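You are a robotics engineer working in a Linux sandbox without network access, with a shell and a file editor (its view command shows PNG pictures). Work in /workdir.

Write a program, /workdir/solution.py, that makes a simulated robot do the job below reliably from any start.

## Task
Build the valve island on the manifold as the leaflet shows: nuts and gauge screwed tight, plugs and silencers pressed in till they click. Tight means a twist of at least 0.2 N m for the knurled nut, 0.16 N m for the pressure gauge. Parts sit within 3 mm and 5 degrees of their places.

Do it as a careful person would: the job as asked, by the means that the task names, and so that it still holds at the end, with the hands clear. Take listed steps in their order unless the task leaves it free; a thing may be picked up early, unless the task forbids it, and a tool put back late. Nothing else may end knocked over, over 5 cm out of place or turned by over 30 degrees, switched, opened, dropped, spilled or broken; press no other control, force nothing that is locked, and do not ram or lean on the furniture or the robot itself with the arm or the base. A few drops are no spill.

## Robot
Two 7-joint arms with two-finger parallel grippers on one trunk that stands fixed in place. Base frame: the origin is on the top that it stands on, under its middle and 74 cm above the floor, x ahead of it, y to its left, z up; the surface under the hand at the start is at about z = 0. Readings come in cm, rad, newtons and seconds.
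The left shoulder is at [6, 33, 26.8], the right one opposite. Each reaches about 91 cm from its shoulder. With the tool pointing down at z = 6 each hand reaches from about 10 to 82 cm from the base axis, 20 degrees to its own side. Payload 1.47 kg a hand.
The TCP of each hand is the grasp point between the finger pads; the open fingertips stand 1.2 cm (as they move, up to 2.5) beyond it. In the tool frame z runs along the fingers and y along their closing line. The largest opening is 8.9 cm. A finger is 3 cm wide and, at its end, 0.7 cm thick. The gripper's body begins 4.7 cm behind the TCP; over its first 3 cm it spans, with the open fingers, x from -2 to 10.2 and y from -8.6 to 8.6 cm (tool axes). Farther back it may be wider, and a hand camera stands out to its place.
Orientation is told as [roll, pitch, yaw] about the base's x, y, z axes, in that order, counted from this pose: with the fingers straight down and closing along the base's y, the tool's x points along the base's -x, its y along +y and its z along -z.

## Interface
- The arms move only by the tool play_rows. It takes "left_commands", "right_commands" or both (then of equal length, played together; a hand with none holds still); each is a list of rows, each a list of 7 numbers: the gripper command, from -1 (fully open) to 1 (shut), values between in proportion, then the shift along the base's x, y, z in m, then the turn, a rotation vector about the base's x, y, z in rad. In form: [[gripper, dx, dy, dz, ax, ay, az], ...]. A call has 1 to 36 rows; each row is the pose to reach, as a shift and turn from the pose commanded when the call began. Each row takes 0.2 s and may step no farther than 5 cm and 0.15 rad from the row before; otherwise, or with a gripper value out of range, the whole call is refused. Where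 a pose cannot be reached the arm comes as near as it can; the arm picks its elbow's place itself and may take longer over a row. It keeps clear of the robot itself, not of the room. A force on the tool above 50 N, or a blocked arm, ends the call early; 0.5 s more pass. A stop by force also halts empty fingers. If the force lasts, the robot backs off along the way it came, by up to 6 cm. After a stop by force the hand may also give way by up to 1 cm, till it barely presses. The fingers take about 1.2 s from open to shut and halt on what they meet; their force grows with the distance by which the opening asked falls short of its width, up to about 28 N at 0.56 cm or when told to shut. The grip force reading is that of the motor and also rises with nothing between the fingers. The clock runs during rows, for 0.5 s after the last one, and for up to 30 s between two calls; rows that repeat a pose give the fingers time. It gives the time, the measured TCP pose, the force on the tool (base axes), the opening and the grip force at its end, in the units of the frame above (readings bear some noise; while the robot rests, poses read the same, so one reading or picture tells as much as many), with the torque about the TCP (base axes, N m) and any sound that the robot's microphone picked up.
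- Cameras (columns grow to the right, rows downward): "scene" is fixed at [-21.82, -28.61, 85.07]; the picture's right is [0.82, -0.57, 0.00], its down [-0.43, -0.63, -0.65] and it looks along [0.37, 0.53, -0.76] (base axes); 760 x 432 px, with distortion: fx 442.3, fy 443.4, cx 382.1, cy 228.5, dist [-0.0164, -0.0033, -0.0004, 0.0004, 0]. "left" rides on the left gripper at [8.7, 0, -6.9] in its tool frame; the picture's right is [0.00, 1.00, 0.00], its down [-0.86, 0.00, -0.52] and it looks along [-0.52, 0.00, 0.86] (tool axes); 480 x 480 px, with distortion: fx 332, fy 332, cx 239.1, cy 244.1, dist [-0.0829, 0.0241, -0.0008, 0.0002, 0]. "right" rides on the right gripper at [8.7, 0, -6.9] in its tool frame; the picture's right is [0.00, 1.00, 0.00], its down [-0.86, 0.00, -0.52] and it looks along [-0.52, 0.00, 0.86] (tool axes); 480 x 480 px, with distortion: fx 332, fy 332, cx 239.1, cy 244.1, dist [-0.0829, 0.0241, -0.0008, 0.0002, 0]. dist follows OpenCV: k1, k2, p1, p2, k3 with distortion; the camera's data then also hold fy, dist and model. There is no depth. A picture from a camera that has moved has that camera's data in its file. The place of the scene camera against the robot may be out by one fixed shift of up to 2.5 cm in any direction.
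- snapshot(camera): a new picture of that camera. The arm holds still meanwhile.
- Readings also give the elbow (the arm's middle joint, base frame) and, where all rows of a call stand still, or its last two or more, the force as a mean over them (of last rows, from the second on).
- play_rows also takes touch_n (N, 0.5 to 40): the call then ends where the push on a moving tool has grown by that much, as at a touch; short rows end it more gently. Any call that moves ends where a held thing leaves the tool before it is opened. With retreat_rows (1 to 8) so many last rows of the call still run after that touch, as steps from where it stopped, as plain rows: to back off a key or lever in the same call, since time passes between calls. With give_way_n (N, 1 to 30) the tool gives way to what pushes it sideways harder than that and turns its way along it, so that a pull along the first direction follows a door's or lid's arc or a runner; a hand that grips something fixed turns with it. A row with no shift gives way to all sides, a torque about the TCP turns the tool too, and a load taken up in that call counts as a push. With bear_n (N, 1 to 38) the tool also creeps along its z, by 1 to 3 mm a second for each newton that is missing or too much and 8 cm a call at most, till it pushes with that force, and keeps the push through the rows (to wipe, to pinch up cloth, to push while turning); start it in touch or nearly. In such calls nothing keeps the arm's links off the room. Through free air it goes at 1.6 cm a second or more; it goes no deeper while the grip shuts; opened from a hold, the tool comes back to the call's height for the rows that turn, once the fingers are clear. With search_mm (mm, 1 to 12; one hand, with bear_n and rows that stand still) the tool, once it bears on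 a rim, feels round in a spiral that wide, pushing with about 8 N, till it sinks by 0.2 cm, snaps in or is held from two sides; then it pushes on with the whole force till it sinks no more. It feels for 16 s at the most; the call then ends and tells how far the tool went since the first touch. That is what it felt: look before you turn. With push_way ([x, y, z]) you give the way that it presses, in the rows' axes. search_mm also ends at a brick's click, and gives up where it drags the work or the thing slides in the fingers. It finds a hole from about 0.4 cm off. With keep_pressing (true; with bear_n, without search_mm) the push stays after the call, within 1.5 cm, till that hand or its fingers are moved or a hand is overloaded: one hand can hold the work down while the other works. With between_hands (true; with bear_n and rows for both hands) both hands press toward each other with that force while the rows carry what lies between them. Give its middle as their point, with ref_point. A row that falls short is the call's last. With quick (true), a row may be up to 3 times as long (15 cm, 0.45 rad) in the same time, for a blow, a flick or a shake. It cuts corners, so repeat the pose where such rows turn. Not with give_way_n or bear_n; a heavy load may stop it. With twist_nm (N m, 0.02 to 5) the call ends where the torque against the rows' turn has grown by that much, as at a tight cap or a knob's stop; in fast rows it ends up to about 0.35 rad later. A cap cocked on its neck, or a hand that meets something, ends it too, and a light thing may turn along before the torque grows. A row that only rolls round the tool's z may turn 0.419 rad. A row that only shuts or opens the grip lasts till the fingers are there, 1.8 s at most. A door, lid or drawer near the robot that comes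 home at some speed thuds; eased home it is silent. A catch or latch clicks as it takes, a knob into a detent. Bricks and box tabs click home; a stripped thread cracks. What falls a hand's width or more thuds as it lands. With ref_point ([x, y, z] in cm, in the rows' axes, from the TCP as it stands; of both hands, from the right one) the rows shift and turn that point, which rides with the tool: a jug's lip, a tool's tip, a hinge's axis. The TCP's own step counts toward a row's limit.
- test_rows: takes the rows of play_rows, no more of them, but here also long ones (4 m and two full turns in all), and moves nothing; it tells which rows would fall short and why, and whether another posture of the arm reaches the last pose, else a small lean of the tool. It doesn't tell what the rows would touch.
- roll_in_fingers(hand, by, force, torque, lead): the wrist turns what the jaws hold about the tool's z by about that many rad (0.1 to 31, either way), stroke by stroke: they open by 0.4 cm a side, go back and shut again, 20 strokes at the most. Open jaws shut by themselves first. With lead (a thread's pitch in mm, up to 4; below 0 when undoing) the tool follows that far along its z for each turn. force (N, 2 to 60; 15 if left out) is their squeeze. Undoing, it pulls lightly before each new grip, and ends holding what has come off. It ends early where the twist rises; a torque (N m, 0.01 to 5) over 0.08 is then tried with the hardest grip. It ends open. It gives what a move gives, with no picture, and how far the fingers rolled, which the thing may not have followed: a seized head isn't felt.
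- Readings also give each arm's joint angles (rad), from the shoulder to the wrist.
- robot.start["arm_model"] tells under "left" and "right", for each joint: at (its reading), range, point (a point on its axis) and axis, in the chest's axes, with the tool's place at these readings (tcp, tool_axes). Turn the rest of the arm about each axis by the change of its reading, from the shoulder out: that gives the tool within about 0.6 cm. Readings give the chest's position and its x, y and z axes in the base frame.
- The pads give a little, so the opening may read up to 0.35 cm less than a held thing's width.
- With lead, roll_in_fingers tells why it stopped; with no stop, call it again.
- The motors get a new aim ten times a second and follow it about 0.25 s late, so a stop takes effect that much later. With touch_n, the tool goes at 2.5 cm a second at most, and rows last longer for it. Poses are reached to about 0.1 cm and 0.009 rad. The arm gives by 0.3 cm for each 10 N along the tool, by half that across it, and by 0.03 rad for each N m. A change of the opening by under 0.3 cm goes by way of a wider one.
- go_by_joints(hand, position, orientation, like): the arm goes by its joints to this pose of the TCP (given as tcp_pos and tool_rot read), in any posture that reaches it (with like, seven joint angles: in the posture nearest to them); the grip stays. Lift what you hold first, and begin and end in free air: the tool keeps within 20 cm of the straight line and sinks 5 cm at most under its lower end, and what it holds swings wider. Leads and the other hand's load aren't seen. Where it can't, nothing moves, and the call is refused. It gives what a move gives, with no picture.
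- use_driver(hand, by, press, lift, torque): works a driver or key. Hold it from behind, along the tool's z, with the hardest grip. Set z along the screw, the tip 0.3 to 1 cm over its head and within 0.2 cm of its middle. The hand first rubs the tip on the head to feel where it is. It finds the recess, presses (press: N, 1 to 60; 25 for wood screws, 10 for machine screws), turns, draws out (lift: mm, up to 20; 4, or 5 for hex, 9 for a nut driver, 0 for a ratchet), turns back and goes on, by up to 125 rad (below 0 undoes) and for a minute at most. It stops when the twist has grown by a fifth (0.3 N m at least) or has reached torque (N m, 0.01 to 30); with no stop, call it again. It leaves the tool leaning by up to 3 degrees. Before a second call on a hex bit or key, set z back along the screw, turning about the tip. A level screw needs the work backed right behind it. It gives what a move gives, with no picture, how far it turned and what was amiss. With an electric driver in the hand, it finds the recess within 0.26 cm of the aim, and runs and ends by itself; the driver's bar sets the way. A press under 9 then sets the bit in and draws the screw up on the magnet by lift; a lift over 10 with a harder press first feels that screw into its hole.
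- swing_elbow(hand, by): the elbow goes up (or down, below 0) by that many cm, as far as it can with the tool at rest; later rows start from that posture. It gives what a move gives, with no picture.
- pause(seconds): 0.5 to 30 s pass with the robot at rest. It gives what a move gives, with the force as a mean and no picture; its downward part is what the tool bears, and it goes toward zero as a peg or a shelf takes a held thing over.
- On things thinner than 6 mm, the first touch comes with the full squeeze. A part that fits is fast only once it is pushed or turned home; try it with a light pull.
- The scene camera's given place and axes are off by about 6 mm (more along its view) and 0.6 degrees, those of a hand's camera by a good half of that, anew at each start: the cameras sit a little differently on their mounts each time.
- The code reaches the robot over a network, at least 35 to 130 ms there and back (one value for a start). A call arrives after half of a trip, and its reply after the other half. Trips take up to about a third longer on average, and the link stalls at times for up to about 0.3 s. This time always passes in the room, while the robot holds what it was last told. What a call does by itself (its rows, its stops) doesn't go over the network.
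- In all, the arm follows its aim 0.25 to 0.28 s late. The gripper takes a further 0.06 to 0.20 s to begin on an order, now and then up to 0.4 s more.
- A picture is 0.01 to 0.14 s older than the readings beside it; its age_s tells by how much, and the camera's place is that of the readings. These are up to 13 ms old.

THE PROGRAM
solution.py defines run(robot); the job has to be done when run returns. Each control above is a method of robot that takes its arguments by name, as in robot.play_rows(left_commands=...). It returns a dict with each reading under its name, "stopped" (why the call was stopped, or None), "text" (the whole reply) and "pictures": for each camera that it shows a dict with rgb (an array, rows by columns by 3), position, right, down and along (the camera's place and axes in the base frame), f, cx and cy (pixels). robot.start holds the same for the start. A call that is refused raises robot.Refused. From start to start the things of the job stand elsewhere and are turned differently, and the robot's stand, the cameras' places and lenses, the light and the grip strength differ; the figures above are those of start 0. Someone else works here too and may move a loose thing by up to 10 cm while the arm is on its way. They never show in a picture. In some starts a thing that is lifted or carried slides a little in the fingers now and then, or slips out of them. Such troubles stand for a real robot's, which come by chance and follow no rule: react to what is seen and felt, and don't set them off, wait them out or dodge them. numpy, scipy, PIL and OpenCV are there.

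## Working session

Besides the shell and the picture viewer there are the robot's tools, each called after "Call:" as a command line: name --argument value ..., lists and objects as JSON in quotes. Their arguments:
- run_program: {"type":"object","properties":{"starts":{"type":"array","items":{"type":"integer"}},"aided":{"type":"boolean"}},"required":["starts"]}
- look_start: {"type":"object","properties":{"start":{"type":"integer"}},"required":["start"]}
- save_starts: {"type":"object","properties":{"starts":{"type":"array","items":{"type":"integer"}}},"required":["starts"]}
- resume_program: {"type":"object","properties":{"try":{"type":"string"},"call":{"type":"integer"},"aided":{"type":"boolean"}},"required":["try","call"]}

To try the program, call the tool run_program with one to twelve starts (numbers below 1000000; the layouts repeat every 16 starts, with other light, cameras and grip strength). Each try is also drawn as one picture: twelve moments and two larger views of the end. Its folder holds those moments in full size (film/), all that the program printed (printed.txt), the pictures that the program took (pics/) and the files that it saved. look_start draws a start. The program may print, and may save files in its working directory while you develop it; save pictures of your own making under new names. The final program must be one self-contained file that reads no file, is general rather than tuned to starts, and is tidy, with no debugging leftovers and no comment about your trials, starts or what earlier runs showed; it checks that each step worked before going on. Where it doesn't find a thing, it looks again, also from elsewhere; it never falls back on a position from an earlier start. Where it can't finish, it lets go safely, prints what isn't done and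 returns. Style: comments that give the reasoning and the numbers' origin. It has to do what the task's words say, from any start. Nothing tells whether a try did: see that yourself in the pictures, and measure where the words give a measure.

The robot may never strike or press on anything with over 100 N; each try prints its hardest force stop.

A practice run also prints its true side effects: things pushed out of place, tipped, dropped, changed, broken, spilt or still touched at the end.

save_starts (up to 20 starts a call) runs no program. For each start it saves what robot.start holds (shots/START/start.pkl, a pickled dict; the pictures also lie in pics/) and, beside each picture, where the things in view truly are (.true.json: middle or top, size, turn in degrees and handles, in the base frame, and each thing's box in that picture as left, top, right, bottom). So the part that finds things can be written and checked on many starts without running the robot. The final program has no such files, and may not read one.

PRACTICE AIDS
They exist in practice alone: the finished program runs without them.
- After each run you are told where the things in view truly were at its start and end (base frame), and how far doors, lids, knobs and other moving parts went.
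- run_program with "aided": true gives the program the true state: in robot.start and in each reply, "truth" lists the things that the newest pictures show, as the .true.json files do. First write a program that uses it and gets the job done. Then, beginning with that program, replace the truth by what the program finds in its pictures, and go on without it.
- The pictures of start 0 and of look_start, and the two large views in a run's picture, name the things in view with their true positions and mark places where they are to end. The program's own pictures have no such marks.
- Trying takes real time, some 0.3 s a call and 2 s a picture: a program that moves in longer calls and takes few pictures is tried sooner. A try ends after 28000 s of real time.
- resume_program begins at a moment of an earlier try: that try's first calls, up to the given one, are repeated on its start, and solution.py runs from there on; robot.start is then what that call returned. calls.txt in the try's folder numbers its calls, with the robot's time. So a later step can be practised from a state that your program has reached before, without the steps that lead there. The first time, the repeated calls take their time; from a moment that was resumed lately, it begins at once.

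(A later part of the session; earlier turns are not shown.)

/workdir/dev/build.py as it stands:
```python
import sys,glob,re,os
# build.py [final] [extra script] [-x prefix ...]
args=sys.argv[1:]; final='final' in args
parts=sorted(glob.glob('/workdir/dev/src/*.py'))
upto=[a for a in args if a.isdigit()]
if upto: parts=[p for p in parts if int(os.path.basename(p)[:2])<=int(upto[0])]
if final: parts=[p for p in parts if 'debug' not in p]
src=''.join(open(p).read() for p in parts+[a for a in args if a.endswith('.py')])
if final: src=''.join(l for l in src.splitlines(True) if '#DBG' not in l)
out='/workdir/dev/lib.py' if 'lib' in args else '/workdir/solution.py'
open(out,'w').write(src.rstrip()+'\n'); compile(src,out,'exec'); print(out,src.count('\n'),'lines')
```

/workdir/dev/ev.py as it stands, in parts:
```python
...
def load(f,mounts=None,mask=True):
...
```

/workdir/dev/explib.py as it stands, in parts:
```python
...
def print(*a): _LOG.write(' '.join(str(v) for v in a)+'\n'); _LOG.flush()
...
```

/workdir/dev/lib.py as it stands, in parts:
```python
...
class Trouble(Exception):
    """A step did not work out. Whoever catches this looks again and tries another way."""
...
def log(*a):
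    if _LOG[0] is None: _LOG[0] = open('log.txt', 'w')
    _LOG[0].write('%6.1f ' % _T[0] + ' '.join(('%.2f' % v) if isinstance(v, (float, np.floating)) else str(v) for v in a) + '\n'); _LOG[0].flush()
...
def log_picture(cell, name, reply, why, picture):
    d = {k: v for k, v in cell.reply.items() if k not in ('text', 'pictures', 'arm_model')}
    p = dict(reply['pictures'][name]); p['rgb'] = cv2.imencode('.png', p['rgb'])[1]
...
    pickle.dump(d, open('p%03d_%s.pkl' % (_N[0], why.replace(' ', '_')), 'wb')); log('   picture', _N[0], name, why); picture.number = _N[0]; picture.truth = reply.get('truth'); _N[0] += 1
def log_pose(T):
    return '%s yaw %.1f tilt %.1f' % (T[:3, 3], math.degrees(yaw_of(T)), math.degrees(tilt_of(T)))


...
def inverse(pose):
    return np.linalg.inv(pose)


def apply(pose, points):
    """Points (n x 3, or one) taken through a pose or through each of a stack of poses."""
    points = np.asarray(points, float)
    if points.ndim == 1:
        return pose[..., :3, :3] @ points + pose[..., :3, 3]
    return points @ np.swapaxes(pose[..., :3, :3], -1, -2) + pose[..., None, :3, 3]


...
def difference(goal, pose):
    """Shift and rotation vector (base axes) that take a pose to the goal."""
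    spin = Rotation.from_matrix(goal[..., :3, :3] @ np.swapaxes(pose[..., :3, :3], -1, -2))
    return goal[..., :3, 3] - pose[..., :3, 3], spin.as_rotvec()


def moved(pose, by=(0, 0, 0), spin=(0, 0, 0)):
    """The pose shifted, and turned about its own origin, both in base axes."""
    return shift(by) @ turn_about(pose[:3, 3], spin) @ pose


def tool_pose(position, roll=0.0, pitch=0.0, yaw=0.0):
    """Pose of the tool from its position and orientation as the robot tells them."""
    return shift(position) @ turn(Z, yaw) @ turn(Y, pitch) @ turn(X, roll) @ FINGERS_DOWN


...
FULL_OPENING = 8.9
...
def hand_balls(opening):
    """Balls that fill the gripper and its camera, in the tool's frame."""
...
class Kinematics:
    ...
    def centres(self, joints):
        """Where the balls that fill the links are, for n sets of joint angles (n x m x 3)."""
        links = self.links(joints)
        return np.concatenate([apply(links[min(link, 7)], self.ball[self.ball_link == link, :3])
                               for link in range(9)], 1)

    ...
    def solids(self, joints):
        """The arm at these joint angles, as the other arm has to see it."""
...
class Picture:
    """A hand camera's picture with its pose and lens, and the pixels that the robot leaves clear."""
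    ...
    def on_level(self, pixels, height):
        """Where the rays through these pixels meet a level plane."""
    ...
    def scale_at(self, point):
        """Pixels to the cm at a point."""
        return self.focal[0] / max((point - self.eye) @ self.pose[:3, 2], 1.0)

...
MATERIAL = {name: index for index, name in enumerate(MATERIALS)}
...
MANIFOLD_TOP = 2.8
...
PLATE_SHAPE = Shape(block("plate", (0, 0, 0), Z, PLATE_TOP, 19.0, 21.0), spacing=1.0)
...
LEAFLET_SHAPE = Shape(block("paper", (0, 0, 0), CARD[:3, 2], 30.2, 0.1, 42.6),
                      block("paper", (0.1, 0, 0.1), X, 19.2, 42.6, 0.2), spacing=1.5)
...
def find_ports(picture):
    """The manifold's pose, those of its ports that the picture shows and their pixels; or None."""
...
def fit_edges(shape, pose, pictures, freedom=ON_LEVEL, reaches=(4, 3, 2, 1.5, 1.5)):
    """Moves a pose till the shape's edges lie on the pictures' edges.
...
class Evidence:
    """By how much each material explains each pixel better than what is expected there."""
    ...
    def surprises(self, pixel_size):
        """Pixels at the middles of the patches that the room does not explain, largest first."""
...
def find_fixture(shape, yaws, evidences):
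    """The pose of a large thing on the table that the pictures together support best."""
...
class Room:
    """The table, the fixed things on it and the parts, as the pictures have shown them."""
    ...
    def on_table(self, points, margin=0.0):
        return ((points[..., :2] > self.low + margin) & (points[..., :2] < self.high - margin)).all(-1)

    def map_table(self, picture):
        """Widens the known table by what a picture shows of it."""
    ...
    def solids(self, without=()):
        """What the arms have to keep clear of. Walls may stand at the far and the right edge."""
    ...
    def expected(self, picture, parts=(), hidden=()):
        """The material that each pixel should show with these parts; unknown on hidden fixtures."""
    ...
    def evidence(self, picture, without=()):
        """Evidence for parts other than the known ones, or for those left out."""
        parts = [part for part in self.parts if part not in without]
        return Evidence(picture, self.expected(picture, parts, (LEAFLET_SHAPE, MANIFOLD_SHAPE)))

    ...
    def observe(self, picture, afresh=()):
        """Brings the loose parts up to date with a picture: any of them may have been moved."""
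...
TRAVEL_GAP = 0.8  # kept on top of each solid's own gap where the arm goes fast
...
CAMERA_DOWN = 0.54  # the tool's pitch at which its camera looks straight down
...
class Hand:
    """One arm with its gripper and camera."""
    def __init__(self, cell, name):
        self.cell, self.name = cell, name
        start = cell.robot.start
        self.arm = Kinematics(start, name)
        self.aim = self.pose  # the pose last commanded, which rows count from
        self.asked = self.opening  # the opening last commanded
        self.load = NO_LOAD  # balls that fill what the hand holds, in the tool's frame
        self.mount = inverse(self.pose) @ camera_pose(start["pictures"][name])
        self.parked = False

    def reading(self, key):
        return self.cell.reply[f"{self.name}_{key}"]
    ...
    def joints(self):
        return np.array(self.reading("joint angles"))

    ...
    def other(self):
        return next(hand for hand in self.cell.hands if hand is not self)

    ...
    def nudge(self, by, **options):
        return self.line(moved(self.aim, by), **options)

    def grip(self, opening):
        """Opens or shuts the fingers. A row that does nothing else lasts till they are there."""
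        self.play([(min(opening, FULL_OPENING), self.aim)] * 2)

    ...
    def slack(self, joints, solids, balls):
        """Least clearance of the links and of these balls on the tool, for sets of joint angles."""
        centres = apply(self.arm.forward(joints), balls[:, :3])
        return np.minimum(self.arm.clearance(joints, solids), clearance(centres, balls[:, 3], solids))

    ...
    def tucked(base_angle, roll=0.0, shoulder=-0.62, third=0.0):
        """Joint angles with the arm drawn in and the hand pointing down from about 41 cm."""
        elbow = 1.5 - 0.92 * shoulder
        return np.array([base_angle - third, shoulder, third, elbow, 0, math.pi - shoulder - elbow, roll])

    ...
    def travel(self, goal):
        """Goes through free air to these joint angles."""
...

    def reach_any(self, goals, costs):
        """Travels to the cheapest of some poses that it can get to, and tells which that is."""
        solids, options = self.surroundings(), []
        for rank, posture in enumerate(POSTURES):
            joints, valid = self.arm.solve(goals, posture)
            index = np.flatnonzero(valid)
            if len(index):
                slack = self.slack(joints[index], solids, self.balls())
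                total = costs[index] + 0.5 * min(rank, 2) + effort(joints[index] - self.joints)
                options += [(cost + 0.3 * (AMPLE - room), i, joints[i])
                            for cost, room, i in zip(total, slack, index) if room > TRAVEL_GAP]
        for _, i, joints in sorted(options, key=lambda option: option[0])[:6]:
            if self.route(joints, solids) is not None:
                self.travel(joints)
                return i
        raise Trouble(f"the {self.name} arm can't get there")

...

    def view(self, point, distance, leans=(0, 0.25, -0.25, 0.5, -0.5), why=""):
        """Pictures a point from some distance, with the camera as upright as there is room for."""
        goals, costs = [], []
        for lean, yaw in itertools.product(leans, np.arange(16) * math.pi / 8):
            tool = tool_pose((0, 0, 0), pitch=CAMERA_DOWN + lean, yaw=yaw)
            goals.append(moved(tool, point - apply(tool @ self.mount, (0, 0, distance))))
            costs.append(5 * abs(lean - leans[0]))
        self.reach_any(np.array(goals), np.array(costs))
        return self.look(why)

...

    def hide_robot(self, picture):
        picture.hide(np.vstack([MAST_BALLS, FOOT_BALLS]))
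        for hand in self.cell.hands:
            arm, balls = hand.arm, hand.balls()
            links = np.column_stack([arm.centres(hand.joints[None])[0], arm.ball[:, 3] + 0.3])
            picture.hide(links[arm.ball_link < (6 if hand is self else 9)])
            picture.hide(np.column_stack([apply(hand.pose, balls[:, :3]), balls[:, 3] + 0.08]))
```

```bash
cd /workdir; python - <<'EOF'
p='/workdir/dev/src/50_motion.py'; s=open(p).read()
a=s.index("    def view(self"); b=s.index("    def hide_robot")
s=s[:a]+'''    def view(self, point, distance, leans=(0, 0.25, -0.25, 0.5, -0.5), unlike=(), why=""):
        """Pictures a point from some distance, with the camera as upright as there is room for.

        It turns the camera away from how it was turned for the pictures in `unlike`.
        """
        self.other.park()
        goals, costs = [], []
        for lean, yaw in itertools.product(leans, np.arange(16) * math.pi / 8):
            tool = tool_pose((0, 0, 0), pitch=CAMERA_DOWN + lean, yaw=yaw)
            goals.append(moved(tool, point - apply(tool @ self.mount, (0, 0, distance))))
            alike = max([0] + [tool[:3, 1] @ picture.tool[:3, 1] for picture in unlike])
            costs.append(5 * abs(lean - leans[0]) + 5 * alike)
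        self.reach_any(np.array(goals), np.array(costs))
        return self.look(why)

    def look(self, why=""):
        """A picture from where the hand is, with the robot masked and the colours balanced."""
        reply = self.cell.robot.snapshot(camera=self.name)
        picture = Picture(reply["pictures"][self.name], self.pose, self.mount)
        log_picture(self.cell, self.name, reply, why, picture)  #DBG
        self.hide_robot(picture)
        self.balance(picture)
        return picture

    def balance(self, picture):
        room = self.cell.room
        likely = room.expected(picture, room.parts) == MATERIAL["table"]
        self.table_colour = picture.balance(likely, self.table_colour)

'''+s[b:]
s=s.replace("        self.parked = False\n\n    def reading","        self.table_colour = None\n        self.parked = False\n\n    def reading")
s=s.replace('''    def reach_any(self''','''    def parking_place(self):
        """Joint angles out of the other arm's way: drawn in and as far outward as there is room."""
        places = np.array([self.tucked(angle) for angle in (-1.1, -0.8, -0.4, 0.0)])
        room = self.slack(places, self.cell.room.solids(), hand_balls(FULL_OPENING))
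        return places[np.argmax(room > TRAVEL_GAP) if (room > TRAVEL_GAP).any() else -1]

    def park(self):
        if not self.parked:
            self.travel(self.parking_place())
            self.parked = True

    def reach_any(self''')
open(p,'w').write(s)
EOF
cat > dev/src/60_survey.py <<'EOF'
# --------------------------------------------------------------------------------------
# Looking round
# --------------------------------------------------------------------------------------
# From 52 cm a camera takes in 70 cm of the table, so these points (for the left hand; mirrored
# for the right one) cover all that the arms reach, most of it twice.
LOOKOUTS = np.array([(38, 22, 0), (34, 58, 0), (20, 8, 0)], float)
OVERVIEW_HEIGHT = 52.0


class Cell:
    """The robot with its two hands, and the room round it."""

    def __init__(self, robot):
        self.robot, self.reply = robot, robot.start
        self.hands = self.left, self.right = Hand(self, "left"), Hand(self, "right")
        # A wall may stand close on the right: count on no more room there than the arm takes
        # now, or takes when it is drawn in (13.5 cm from its foot).
        arm = self.right.arm
        taken = (arm.centres(self.right.joints[None])[0, :, 1] - arm.ball[:, 3]).min()
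        self.room = Room(min(taken, arm.foot[1] - 13.5))
        self.sweeps = 0

    def take(self, reply):
        self.reply = reply
        return reply

    def sweep(self):
        """Pictures the whole table, each time from other places. Yields (hand, picture)."""
        stray = np.array([math.sin(2.4 * self.sweeps), math.sin(1.7 * self.sweeps), 0]) * 11
        self.sweeps += 1
        for hand in sorted(self.hands, key=lambda hand: (hand.parked, hand.arm.side)):
            for lookout in LOOKOUTS * (1, hand.arm.side, 1):
                if self.room.on_table(lookout * (1, 0.8, 1)):
                    try:
                        picture = hand.view(lookout + stray, OVERVIEW_HEIGHT, why="over")
                    except Trouble:
                        log('no view', traceback.format_exc()[-150:])  #DBG
                        continue
                    self.room.map_table(picture)
                    yield hand, picture

    def survey(self):
        """Finds the table, the fixed things and the parts, and calibrates the cameras."""
        room = self.room
        for hand in self.hands:
            if hand.pose[2, 3] < 34:  # up over whatever may stand about
                hand.nudge((0, 0, 35 - hand.pose[2, 3]), touch_n=8)
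        for hand in sorted(self.hands, key=lambda hand: -hand.pose[1, 3] * hand.arm.side):
            hand.park()

        views, sightings = [], []
        for _ in range(3):
            for hand, picture in self.sweep():
                views.append((hand, picture))
                sightings += self.sighting(hand, picture)
            if sightings:
                self.calibrate(sightings, views)
                self.find_fixtures(views)
            if all(pose is not None for pose in (room.manifold, room.plate, room.leaflet)):
                break
        if room.manifold is None or room.leaflet is None:
            raise Trouble("the manifold or the leaflet is not to be seen")

        for hand in sorted(self.hands, key=lambda hand: hand.parked):
            good = []
            for attempt in range(7):
                point = apply(room.manifold, (0, 3 * (-1) ** attempt, MANIFOLD_TOP))
                picture = hand.view(point, 27 + 2 * attempt, unlike=good, why="cal")
                views.append((hand, picture))
                for sighting in self.sighting(hand, picture):
                    if agree(sighting[0], room.manifold):
                        sightings.append(sighting)
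                        good.append(picture)
                if len(good) == 3:
                    break
        if self.calibrate(sightings, views) > 0.4:
            raise Trouble("the pictures of the manifold do not agree")
        self.find_fixtures(views)
        for hand, picture in views:
            hand.balance(picture)
            room.observe(picture)

    @staticmethod
    def sighting(hand, picture):
        found = find_ports(picture)
        log('   ports', None if found is None else (len(found[1]), log_pose(found[0])))  #DBG
        return [] if found is None else [(found[0], (hand.name, picture, *found[1:]))]

    def calibrate(self, sightings, views):
        """Settles the manifold's pose and the cameras' mounts on the sightings that agree."""
        groups = [[other for other in sightings if agree(pose, other[0])] for pose, _ in sightings]
        group = max(groups, key=lambda group: sum(len(ports) for _, (_, _, ports, _) in group))
        self.room.manifold, mounts, misfit = calibrate(
            group[-1][0], {hand.name: hand.mount for hand in self.hands}, [seen for _, seen in group])
        for hand in self.hands:
            hand.mount = mounts[hand.name]
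        for hand, picture in views:
            picture.pose = picture.tool @ hand.mount
        log('calibrated', len(group), 'of', len(sightings), log_pose(self.room.manifold), 'misfit', misfit, [h.mount[:3, 3] for h in self.hands])  #DBG
        return misfit

    def find_fixtures(self, views):
        room, pictures = self.room, [picture for _, picture in views]
        # The plate is the same either way round; the leaflet faces the robot to be read.
        for name, shape, yaws in (("plate", PLATE_SHAPE, np.arange(0, math.pi, 0.13)),
                                  ("leaflet", LEAFLET_SHAPE, np.arange(-0.8, 0.81, 0.1))):
            pose = getattr(room, name)
            if pose is None:
                pose = find_fixture(shape, yaws, [Evidence(p, room.expected(p)) for p in pictures])
            else:
                pose = fit_edges(shape, pose, pictures)[0]
            setattr(room, name, pose)
            log(name, None if pose is None else log_pose(pose))  #DBG


def agree(pose, other):
    """Whether two poses are as near as cameras that sit up to 1 cm off would see one thing."""
    by, spin = difference(pose, other)
    return np.linalg.norm(by) < 2.0 and np.linalg.norm(spin) < 0.06


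EOF
cat > dev/c2.py <<'EOF'
def run(robot):
    try: run0(robot)
    except Exception: log(traceback.format_exc())
def run0(robot):
    pickle.dump(dict(robot.start),open('start.pkl','wb'))
    c=Cell(robot); R=c.room; truth=[]; found=[]
    def obs(P,afresh=()):
        for t in P.truth or []:
            if t['size'][1]<10 and abs(t['centre'][1])<80 and not any(np.linalg.norm(np.subtract(u['centre'],t['centre']))<0.5 for u in truth): truth.append(t)
        ev=R.evidence(P); size=1/P.scale_at(P.on_level(P.centre,2.0))
        for px in ev.surprises(size): found.append(P.on_level(px,2.5))
    R.observe=obs
    c.survey(); pickle.dump((R.manifold,R.plate,R.leaflet,R.low,R.high,R.right_limit,{h.name:h.mount for h in c.hands}),open('room.pkl','wb'))
    T=[(np.array(t['centre']),t['name'].split()[-1],t['tilt']) for t in truth]
    for p in found:
        q=apply(inverse(R.leaflet),p)
        if all(np.linalg.norm(p[:2]-u[0][:2])>4 for u in T) and not(q[0]>-1 and abs(q[1])<25) and sum(np.linalg.norm(p-f)<1.2 for f in found)>=2: T.append((p,'other',9))
    log('targets',len(T),[t[1] for t in T])
    rng=np.random.default_rng(int(abs(R.leaflet[0,3])*1000))
    for h in sorted(c.hands,key=lambda h:h.parked):
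        h.grip(5.0)
        for p,name,tilt in sorted([t for t in T if t[0][1]*h.arm.side>0],key=lambda t:t[0][1])[:17]:
            try:
                P=h.view(p,18,leans=[(-0.54,-0.25,0),(-0.54,-0.25,0),(-0.54,0,0.3),(0,-0.25,-0.54),(-0.8,-0.54,0)][rng.integers(5)],why=name)
                if tilt>2 or name=='gauge': h.view(p,16,leans=(-0.9,-0.54,0),unlike=[P],why=name+'2')
            except Trouble as t: log('no view',name,p,t)
    for h in c.hands: h.park()
EOF
python dev/build.py dev/c2.py; python dev/build.py lib dev/c2.py; cd /tmp/f; cat > t.py <<'EOF'
import sys,time; sys.path.insert(0,'/workdir/dev')
import lib,fake,pickle,glob,cv2,numpy as np
class F(fake.Fake):
    def snapshot(s,camera):
        best=min([d for d in s.pics if d['cam']==camera],key=lambda d:np.abs(np.array(d[camera+'_tcp_pos'])-s.r[camera+'_tcp_pos']).sum())
        p=dict(best['pic']); p['rgb']=cv2.imdecode(p['rgb'],1); s.r.update({k:best[k] for k in(camera+'_tcp_pos',camera+'_tool_rot')})
        return {'pictures':{camera:p},'truth':best['truth']}
for k in (16,17):
    lib._LOG[0]=None; t=time.time()
    f=F(lib,pickle.load(open('/workdir/runs/015_start%d/start.pkl'%k,'rb'))); f.pics=[pickle.load(open(g,'rb')) for g in glob.glob('/workdir/runs/015_start%d/p*over.pkl'%k)]
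    lib.run(f)
    L=open('log.txt').read(); print(k,'%.1fs'%(time.time()-t),L.count(' go '),[l[6:120] for l in L.split('\n') if any(w in l for w in('no view','Trouble','Error','calib','targets','line '))])
EOF
python t.py
```

```text
/workdir/solution.py 1528 lines
/workdir/dev/lib.py 1528 lines
16 12.7s 64 [' calibrated 2 of 2 [20.97 24.01 -0.  ] yaw 0.0 tilt 0.0 misfit 0.07 [array([ 8.89, -0.02, -7.32]), array([ 8.68, -', ' calibrated 5 of 5 [20.98 24.02 -0.  ] yaw 0.0 tilt 0.0 misfit 0.08 [array([ 8.82,  0.13, -7.45]), array([ 8.68, -', " targets 21 ['valve', 'coil', 'valve', 'coil', 'coil', 'valve', 'coil', 'nut', 'plug', 'nut', 'plug', 'nut', 'plug"]
17 12.0s 52 [' calibrated 3 of 3 [ 26.02 -20.98  -0.  ] yaw 0.1 tilt 0.0 misfit 0.06 [array([ 8.45, -0.1 , -7.01]), array([ 8.53', ' calibrated 6 of 6 [ 26.01 -20.98  -0.  ] yaw 0.1 tilt 0.0 misfit 0.06 [array([ 8.41, -0.13, -7.  ]), array([ 8.6 ', " targets 21 ['valve', 'coil', 'valve', 'coil', 'valve', 'coil', 'valve', 'coil', 'nut', 'plug', 'nut', 'plug', 'nu"]
```

```bash
cd /workdir && ls dev dev/src runs && wc -l dev/src/*
```

```text
dev:
ba0.py
ba1.py
build.py
c1.py
c2.py
cal10.pkl
e1.py
e10.py
e11.py
e12.py
e2.py
e3.py
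e4.py
e5.py
e6.py
e7.py
e8.py
e9.py
ev.py
explib.py
fake.py
kin0.py
layouts.pkl
lib.py
links.py
mk.sh
mont.py
pm.py
src
stats.py
vis0.py

dev/src:
00_head.py
05_debug.py
10_geometry.py
20_arm.py
30_picture.py
32_colours.py
33_shapes.py
35_kinds.py
36_manifold.py
38_edges.py
39_match.py
40_room.py
50_motion.py
60_survey.py

runs:
002_start0
003_start0
004_start0
004_start1
004_start5
004_start7
005_start10
006_start10
007_start10
008_start10
009_start10
010_start10
011_start10
012_start10
013_start10
014_start16
014_start17
014_start18
014_start19
014_start20
014_start21
014_start22
014_start23
015_start16
015_start17
015_start18
015_start19
015_start20
015_start21
015_start22
015_start23
015_start24
015_start25
015_start26
015_start27
   19 dev/src/00_head.py
   19 dev/src/05_debug.py
  151 dev/src/10_geometry.py
  178 dev/src/20_arm.py
  116 dev/src/30_picture.py
   30 dev/src/32_colours.py
  138 dev/src/33_shapes.py
   57 dev/src/35_kinds.py
   91 dev/src/36_manifold.py
   62 dev/src/38_edges.py
  133 dev/src/39_match.py
  114 dev/src/40_room.py
  272 dev/src/50_motion.py
  121 dev/src/60_survey.py
 1501 total
```

```bash
cd /workdir && cat dev/c2.py && cat dev/build.py && cat dev/src/00_head.py dev/src/05_debug.py dev/src/10_geometry.py
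```

```text
def run(robot):
    try: run0(robot)
    except Exception: log(traceback.format_exc())
def run0(robot):
    pickle.dump(dict(robot.start),open('start.pkl','wb'))
    c=Cell(robot); R=c.room; truth=[]; found=[]
    def obs(P,afresh=()):
        for t in P.truth or []:
            if t['size'][1]<10 and abs(t['centre'][1])<80 and not any(np.linalg.norm(np.subtract(u['centre'],t['centre']))<0.5 for u in truth): truth.append(t)
        ev=R.evidence(P); size=1/P.scale_at(P.on_level(P.centre,2.0))
        for px in ev.surprises(size): found.append(P.on_level(px,2.5))
    R.observe=obs
    c.survey(); pickle.dump((R.manifold,R.plate,R.leaflet,R.low,R.high,R.right_limit,{h.name:h.mount for h in c.hands}),open('room.pkl','wb'))
    T=[(np.array(t['centre']),t['name'].split()[-1],t['tilt']) for t in truth]
    for p in found:
        q=apply(inverse(R.leaflet),p)
        if all(np.linalg.norm(p[:2]-u[0][:2])>4 for u in T) and not(q[0]>-1 and abs(q[1])<25) and sum(np.linalg.norm(p-f)<1.2 for f in found)>=2: T.append((p,'other',9))
    log('targets',len(T),[t[1] for t in T])
    rng=np.random.default_rng(int(abs(R.leaflet[0,3])*1000))
    for h in sorted(c.hands,key=lambda h:h.parked):
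        h.grip(5.0)
        for p,name,tilt in sorted([t for t in T if t[0][1]*h.arm.side>0],key=lambda t:t[0][1])[:17]:
            try:
                P=h.view(p,18,leans=[(-0.54,-0.25,0),(-0.54,-0.25,0),(-0.54,0,0.3),(0,-0.25,-0.54),(-0.8,-0.54,0)][rng.integers(5)],why=name)
                if tilt>2 or name=='gauge': h.view(p,16,leans=(-0.9,-0.54,0),unlike=[P],why=name+'2')
            except Trouble as t: log('no view',name,p,t)
    for h in c.hands: h.park()
import sys,glob,re,os
# build.py [final] [extra script] [-x prefix ...]
args=sys.argv[1:]; final='final' in args
parts=sorted(glob.glob('/workdir/dev/src/*.py'))
upto=[a for a in args if a.isdigit()]
if upto: parts=[p for p in parts if int(os.path.basename(p)[:2])<=int(upto[0])]
if final: parts=[p for p in parts if 'debug' not in p]
src=''.join(open(p).read() for p in parts+[a for a in args if a.endswith('.py')])
if final: src=''.join(l for l in src.splitlines(True) if '#DBG' not in l)
out='/workdir/dev/lib.py' if 'lib' in args else '/workdir/solution.py'
open(out,'w').write(src.rstrip()+'\n'); compile(src,out,'exec'); print(out,src.count('\n'),'lines')
"""Builds the valve island that the leaflet shows."""
import functools
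import itertools
import math
import re

import cv2
import numpy as np
from scipy import ndimage
from scipy.optimize import least_squares
from scipy.sparse import csgraph
from scipy.spatial import cKDTree
from scipy.spatial.transform import Rotation


class Trouble(Exception):
    """A step did not work out. Whoever catches this looks again and tries another way."""


import pickle, time, os, traceback
np.set_printoptions(precision=2, suppress=True, linewidth=200)
_LOG = [None]; _N = [0]; _T = [0.0]; _VERBOSE = False
def log(*a):
    if _LOG[0] is None: _LOG[0] = open('log.txt', 'w')
    _LOG[0].write('%6.1f ' % _T[0] + ' '.join(('%.2f' % v) if isinstance(v, (float, np.floating)) else str(v) for v in a) + '\n'); _LOG[0].flush()
def log_reply(hand, what):
    L = hand.cell.reply; h = hand.name; _T[0] = L['time']
    extra = [l for l in L['text'].split('\n') if not l.startswith(('time', 'left_', 'right_', 'chest', 'left joints', 'right joints', 'head pan', 'stopped', 'truth'))]
    log('    ', h[0], what, L[h + '_tcp_pos'], 'err', hand.pose[:3, 3] - hand.aim[:3, 3], 'F', L[h + '_ft_force'], 'Tz', L[h + '_torque'][2], 'op', L[h + '_opening'], L[h + '_grip_force'], 'q3,7', L[h + '_joint angles'][2], L[h + '_joint angles'][6], (L['stopped'] or '')[:110], str(extra)[:300] if extra else '')
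def log_picture(cell, name, reply, why, picture):
    d = {k: v for k, v in cell.reply.items() if k not in ('text', 'pictures', 'arm_model')}
    p = dict(reply['pictures'][name]); p['rgb'] = cv2.imencode('.png', p['rgb'])[1]
    d.update(truth=reply.get('truth'), pic=p, cam=name, why=why, pose=picture.pose, load=[h.load for h in cell.hands])
    pickle.dump(d, open('p%03d_%s.pkl' % (_N[0], why.replace(' ', '_')), 'wb')); log('   picture', _N[0], name, why); picture.number = _N[0]; picture.truth = reply.get('truth'); _N[0] += 1
def log_pose(T):
    return '%s yaw %.1f tilt %.1f' % (T[:3, 3], math.degrees(yaw_of(T)), math.degrees(tilt_of(T)))


# --------------------------------------------------------------------------------------
# Poses are 4 x 4 matrices, lengths are in cm and angles in rad.
# --------------------------------------------------------------------------------------
X, Y, Z = np.eye(3)
FINGERS_DOWN = np.diag([-1.0, 1.0, -1.0, 1.0])  # the tool at roll = pitch = yaw = 0


def turn(axis, angle):
    """Pose (or a stack of them) that turns about a unit axis through the origin."""
    angle = np.asarray(angle, float)[..., None, None]
    x, y, z = axis
    k = np.array([[0, -z, y, 0], [z, 0, -x, 0], [-y, x, 0, 0], [0, 0, 0, 0]], float)
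    return np.eye(4) + np.sin(angle) * k + (1 - np.cos(angle)) * (k @ k)


def shift(vector):
    """Pose (or a stack of them) that shifts by a vector."""
    vector = np.asarray(vector, float)
    pose = np.tile(np.eye(4), vector.shape[:-1] + (1, 1))
    pose[..., :3, 3] = vector
    return pose


def turn_by(rotation_vector):
    angle = np.linalg.norm(rotation_vector)
    return turn(np.asarray(rotation_vector) / angle, angle) if angle > 1e-12 else np.eye(4)


def turn_about(point, rotation_vector):
    return shift(point) @ turn_by(rotation_vector) @ shift(-np.asarray(point, float))


def flat(x, y, z=0.0, yaw=0.0):
    """Pose of something that stands upright."""
    return shift((x, y, z)) @ turn(Z, yaw)


def frame(x_axis, y_axis, z_axis, origin=(0, 0, 0)):
    pose = shift(origin)
    pose[:3, :3] = np.column_stack([x_axis, y_axis, z_axis])
    return pose


def pointing(z_axis, origin=(0, 0, 0)):
    """Some pose whose z axis lies along the given direction."""
    z_axis = unit(z_axis)
    x_axis = unit(np.cross(Y if abs(z_axis[1]) < 0.9 else X, z_axis))
    return frame(x_axis, np.cross(z_axis, x_axis), z_axis, origin)


def inverse(pose):
    return np.linalg.inv(pose)


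def apply(pose, points):
    """Points (n x 3, or one) taken through a pose or through each of a stack of poses."""
    points = np.asarray(points, float)
    if points.ndim == 1:
        return pose[..., :3, :3] @ points + pose[..., :3, 3]
    return points @ np.swapaxes(pose[..., :3, :3], -1, -2) + pose[..., None, :3, 3]


def unit(vector):
    vector = np.asarray(vector, float)
    return vector / np.maximum(np.linalg.norm(vector, axis=-1, keepdims=True), 1e-12)


def wrap(angle):
    return (angle + math.pi) % (2 * math.pi) - math.pi


def yaw_of(pose):
    return math.atan2(pose[1, 0], pose[0, 0])


def tilt_of(pose):
    """Angle between a pose's z axis and the vertical."""
    return np.arccos(np.clip(pose[..., 2, 2], -1, 1))


def lean_of(tool):
    """Angle between the fingers and straight down."""
    return math.pi - tilt_of(tool)


def difference(goal, pose):
    """Shift and rotation vector (base axes) that take a pose to the goal."""
    spin = Rotation.from_matrix(goal[..., :3, :3] @ np.swapaxes(pose[..., :3, :3], -1, -2))
    return goal[..., :3, 3] - pose[..., :3, 3], spin.as_rotvec()


def moved(pose, by=(0, 0, 0), spin=(0, 0, 0)):
    """The pose shifted, and turned about its own origin, both in base axes."""
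    return shift(by) @ turn_about(pose[:3, 3], spin) @ pose


def tool_pose(position, roll=0.0, pitch=0.0, yaw=0.0):
    """Pose of the tool from its position and orientation as the robot tells them."""
    return shift(position) @ turn(Z, yaw) @ turn(Y, pitch) @ turn(X, roll) @ FINGERS_DOWN


class Solid:
    """Something to keep clear of: a box or an upright cylinder, and the gap that it is owed."""

    def __init__(self, pose, half, gap, cylinder=False):
        self.pose, self.half, self.gap, self.cylinder = pose, np.array(half, float), gap, cylinder
        self.to_own = inverse(pose)
        extent = np.abs(pose[:3, :3]) @ self.half + gap
        self.low, self.high = pose[:3, 3] - extent, pose[:3, 3] + extent

    @classmethod
    def between(cls, low, high, gap, pose=np.eye(4), cylinder=False):
        low, high = np.array(low, float), np.array(high, float)
        return cls(pose @ shift((low + high) / 2), (high - low) / 2, gap, cylinder)

    @classmethod
    def capsule(cls, a, b, radius):
        a, b = np.array(a, float), np.array(b, float)
        return cls(pointing(b - a, (a + b) / 2), (0, 0, np.linalg.norm(b - a) / 2), radius)

    def distance(self, points):
        """How far the points are outside the solid and its gap; below 0 within."""
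        own = np.abs(apply(self.to_own, points))
        x, y, z = (own[..., i] - self.half[i] for i in range(3))
        if self.cylinder:
            x, y = np.hypot(own[..., 0], own[..., 1]) - self.half[0], -np.inf
        outside = np.sqrt(np.maximum(x, 0) ** 2 + np.maximum(y, 0) ** 2 + np.maximum(z, 0) ** 2)
        return outside + np.minimum(np.maximum(np.maximum(x, y), z), 0) - self.gap


AMPLE = 3.0  # more clearance than this makes no difference to a choice


def clearance(centres, radii, solids):
    """Least distance from each of n sets of balls (n x m x 3) to the solids, AMPLE at most."""
    least = np.full(len(centres), AMPLE)
    reach = radii[:, None] + AMPLE
    low, high = centres.min(0) - reach, centres.max(0) + reach
    for solid in solids:
        near = ((high > solid.low) & (low < solid.high)).all(1)
        if near.any():
            least = np.minimum(least, (solid.distance(centres[:, near]) - radii[near]).min(1))
    return least


def balls_along(a, b, radius):
    """Rows [x, y, z, radius] of balls that fill a capsule to within a seventh of its radius."""
    count = math.ceil(np.linalg.norm(np.subtract(b, a)) / radius) + 1
    return np.column_stack([np.linspace(a, b, count), np.full(count, radius)])
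```

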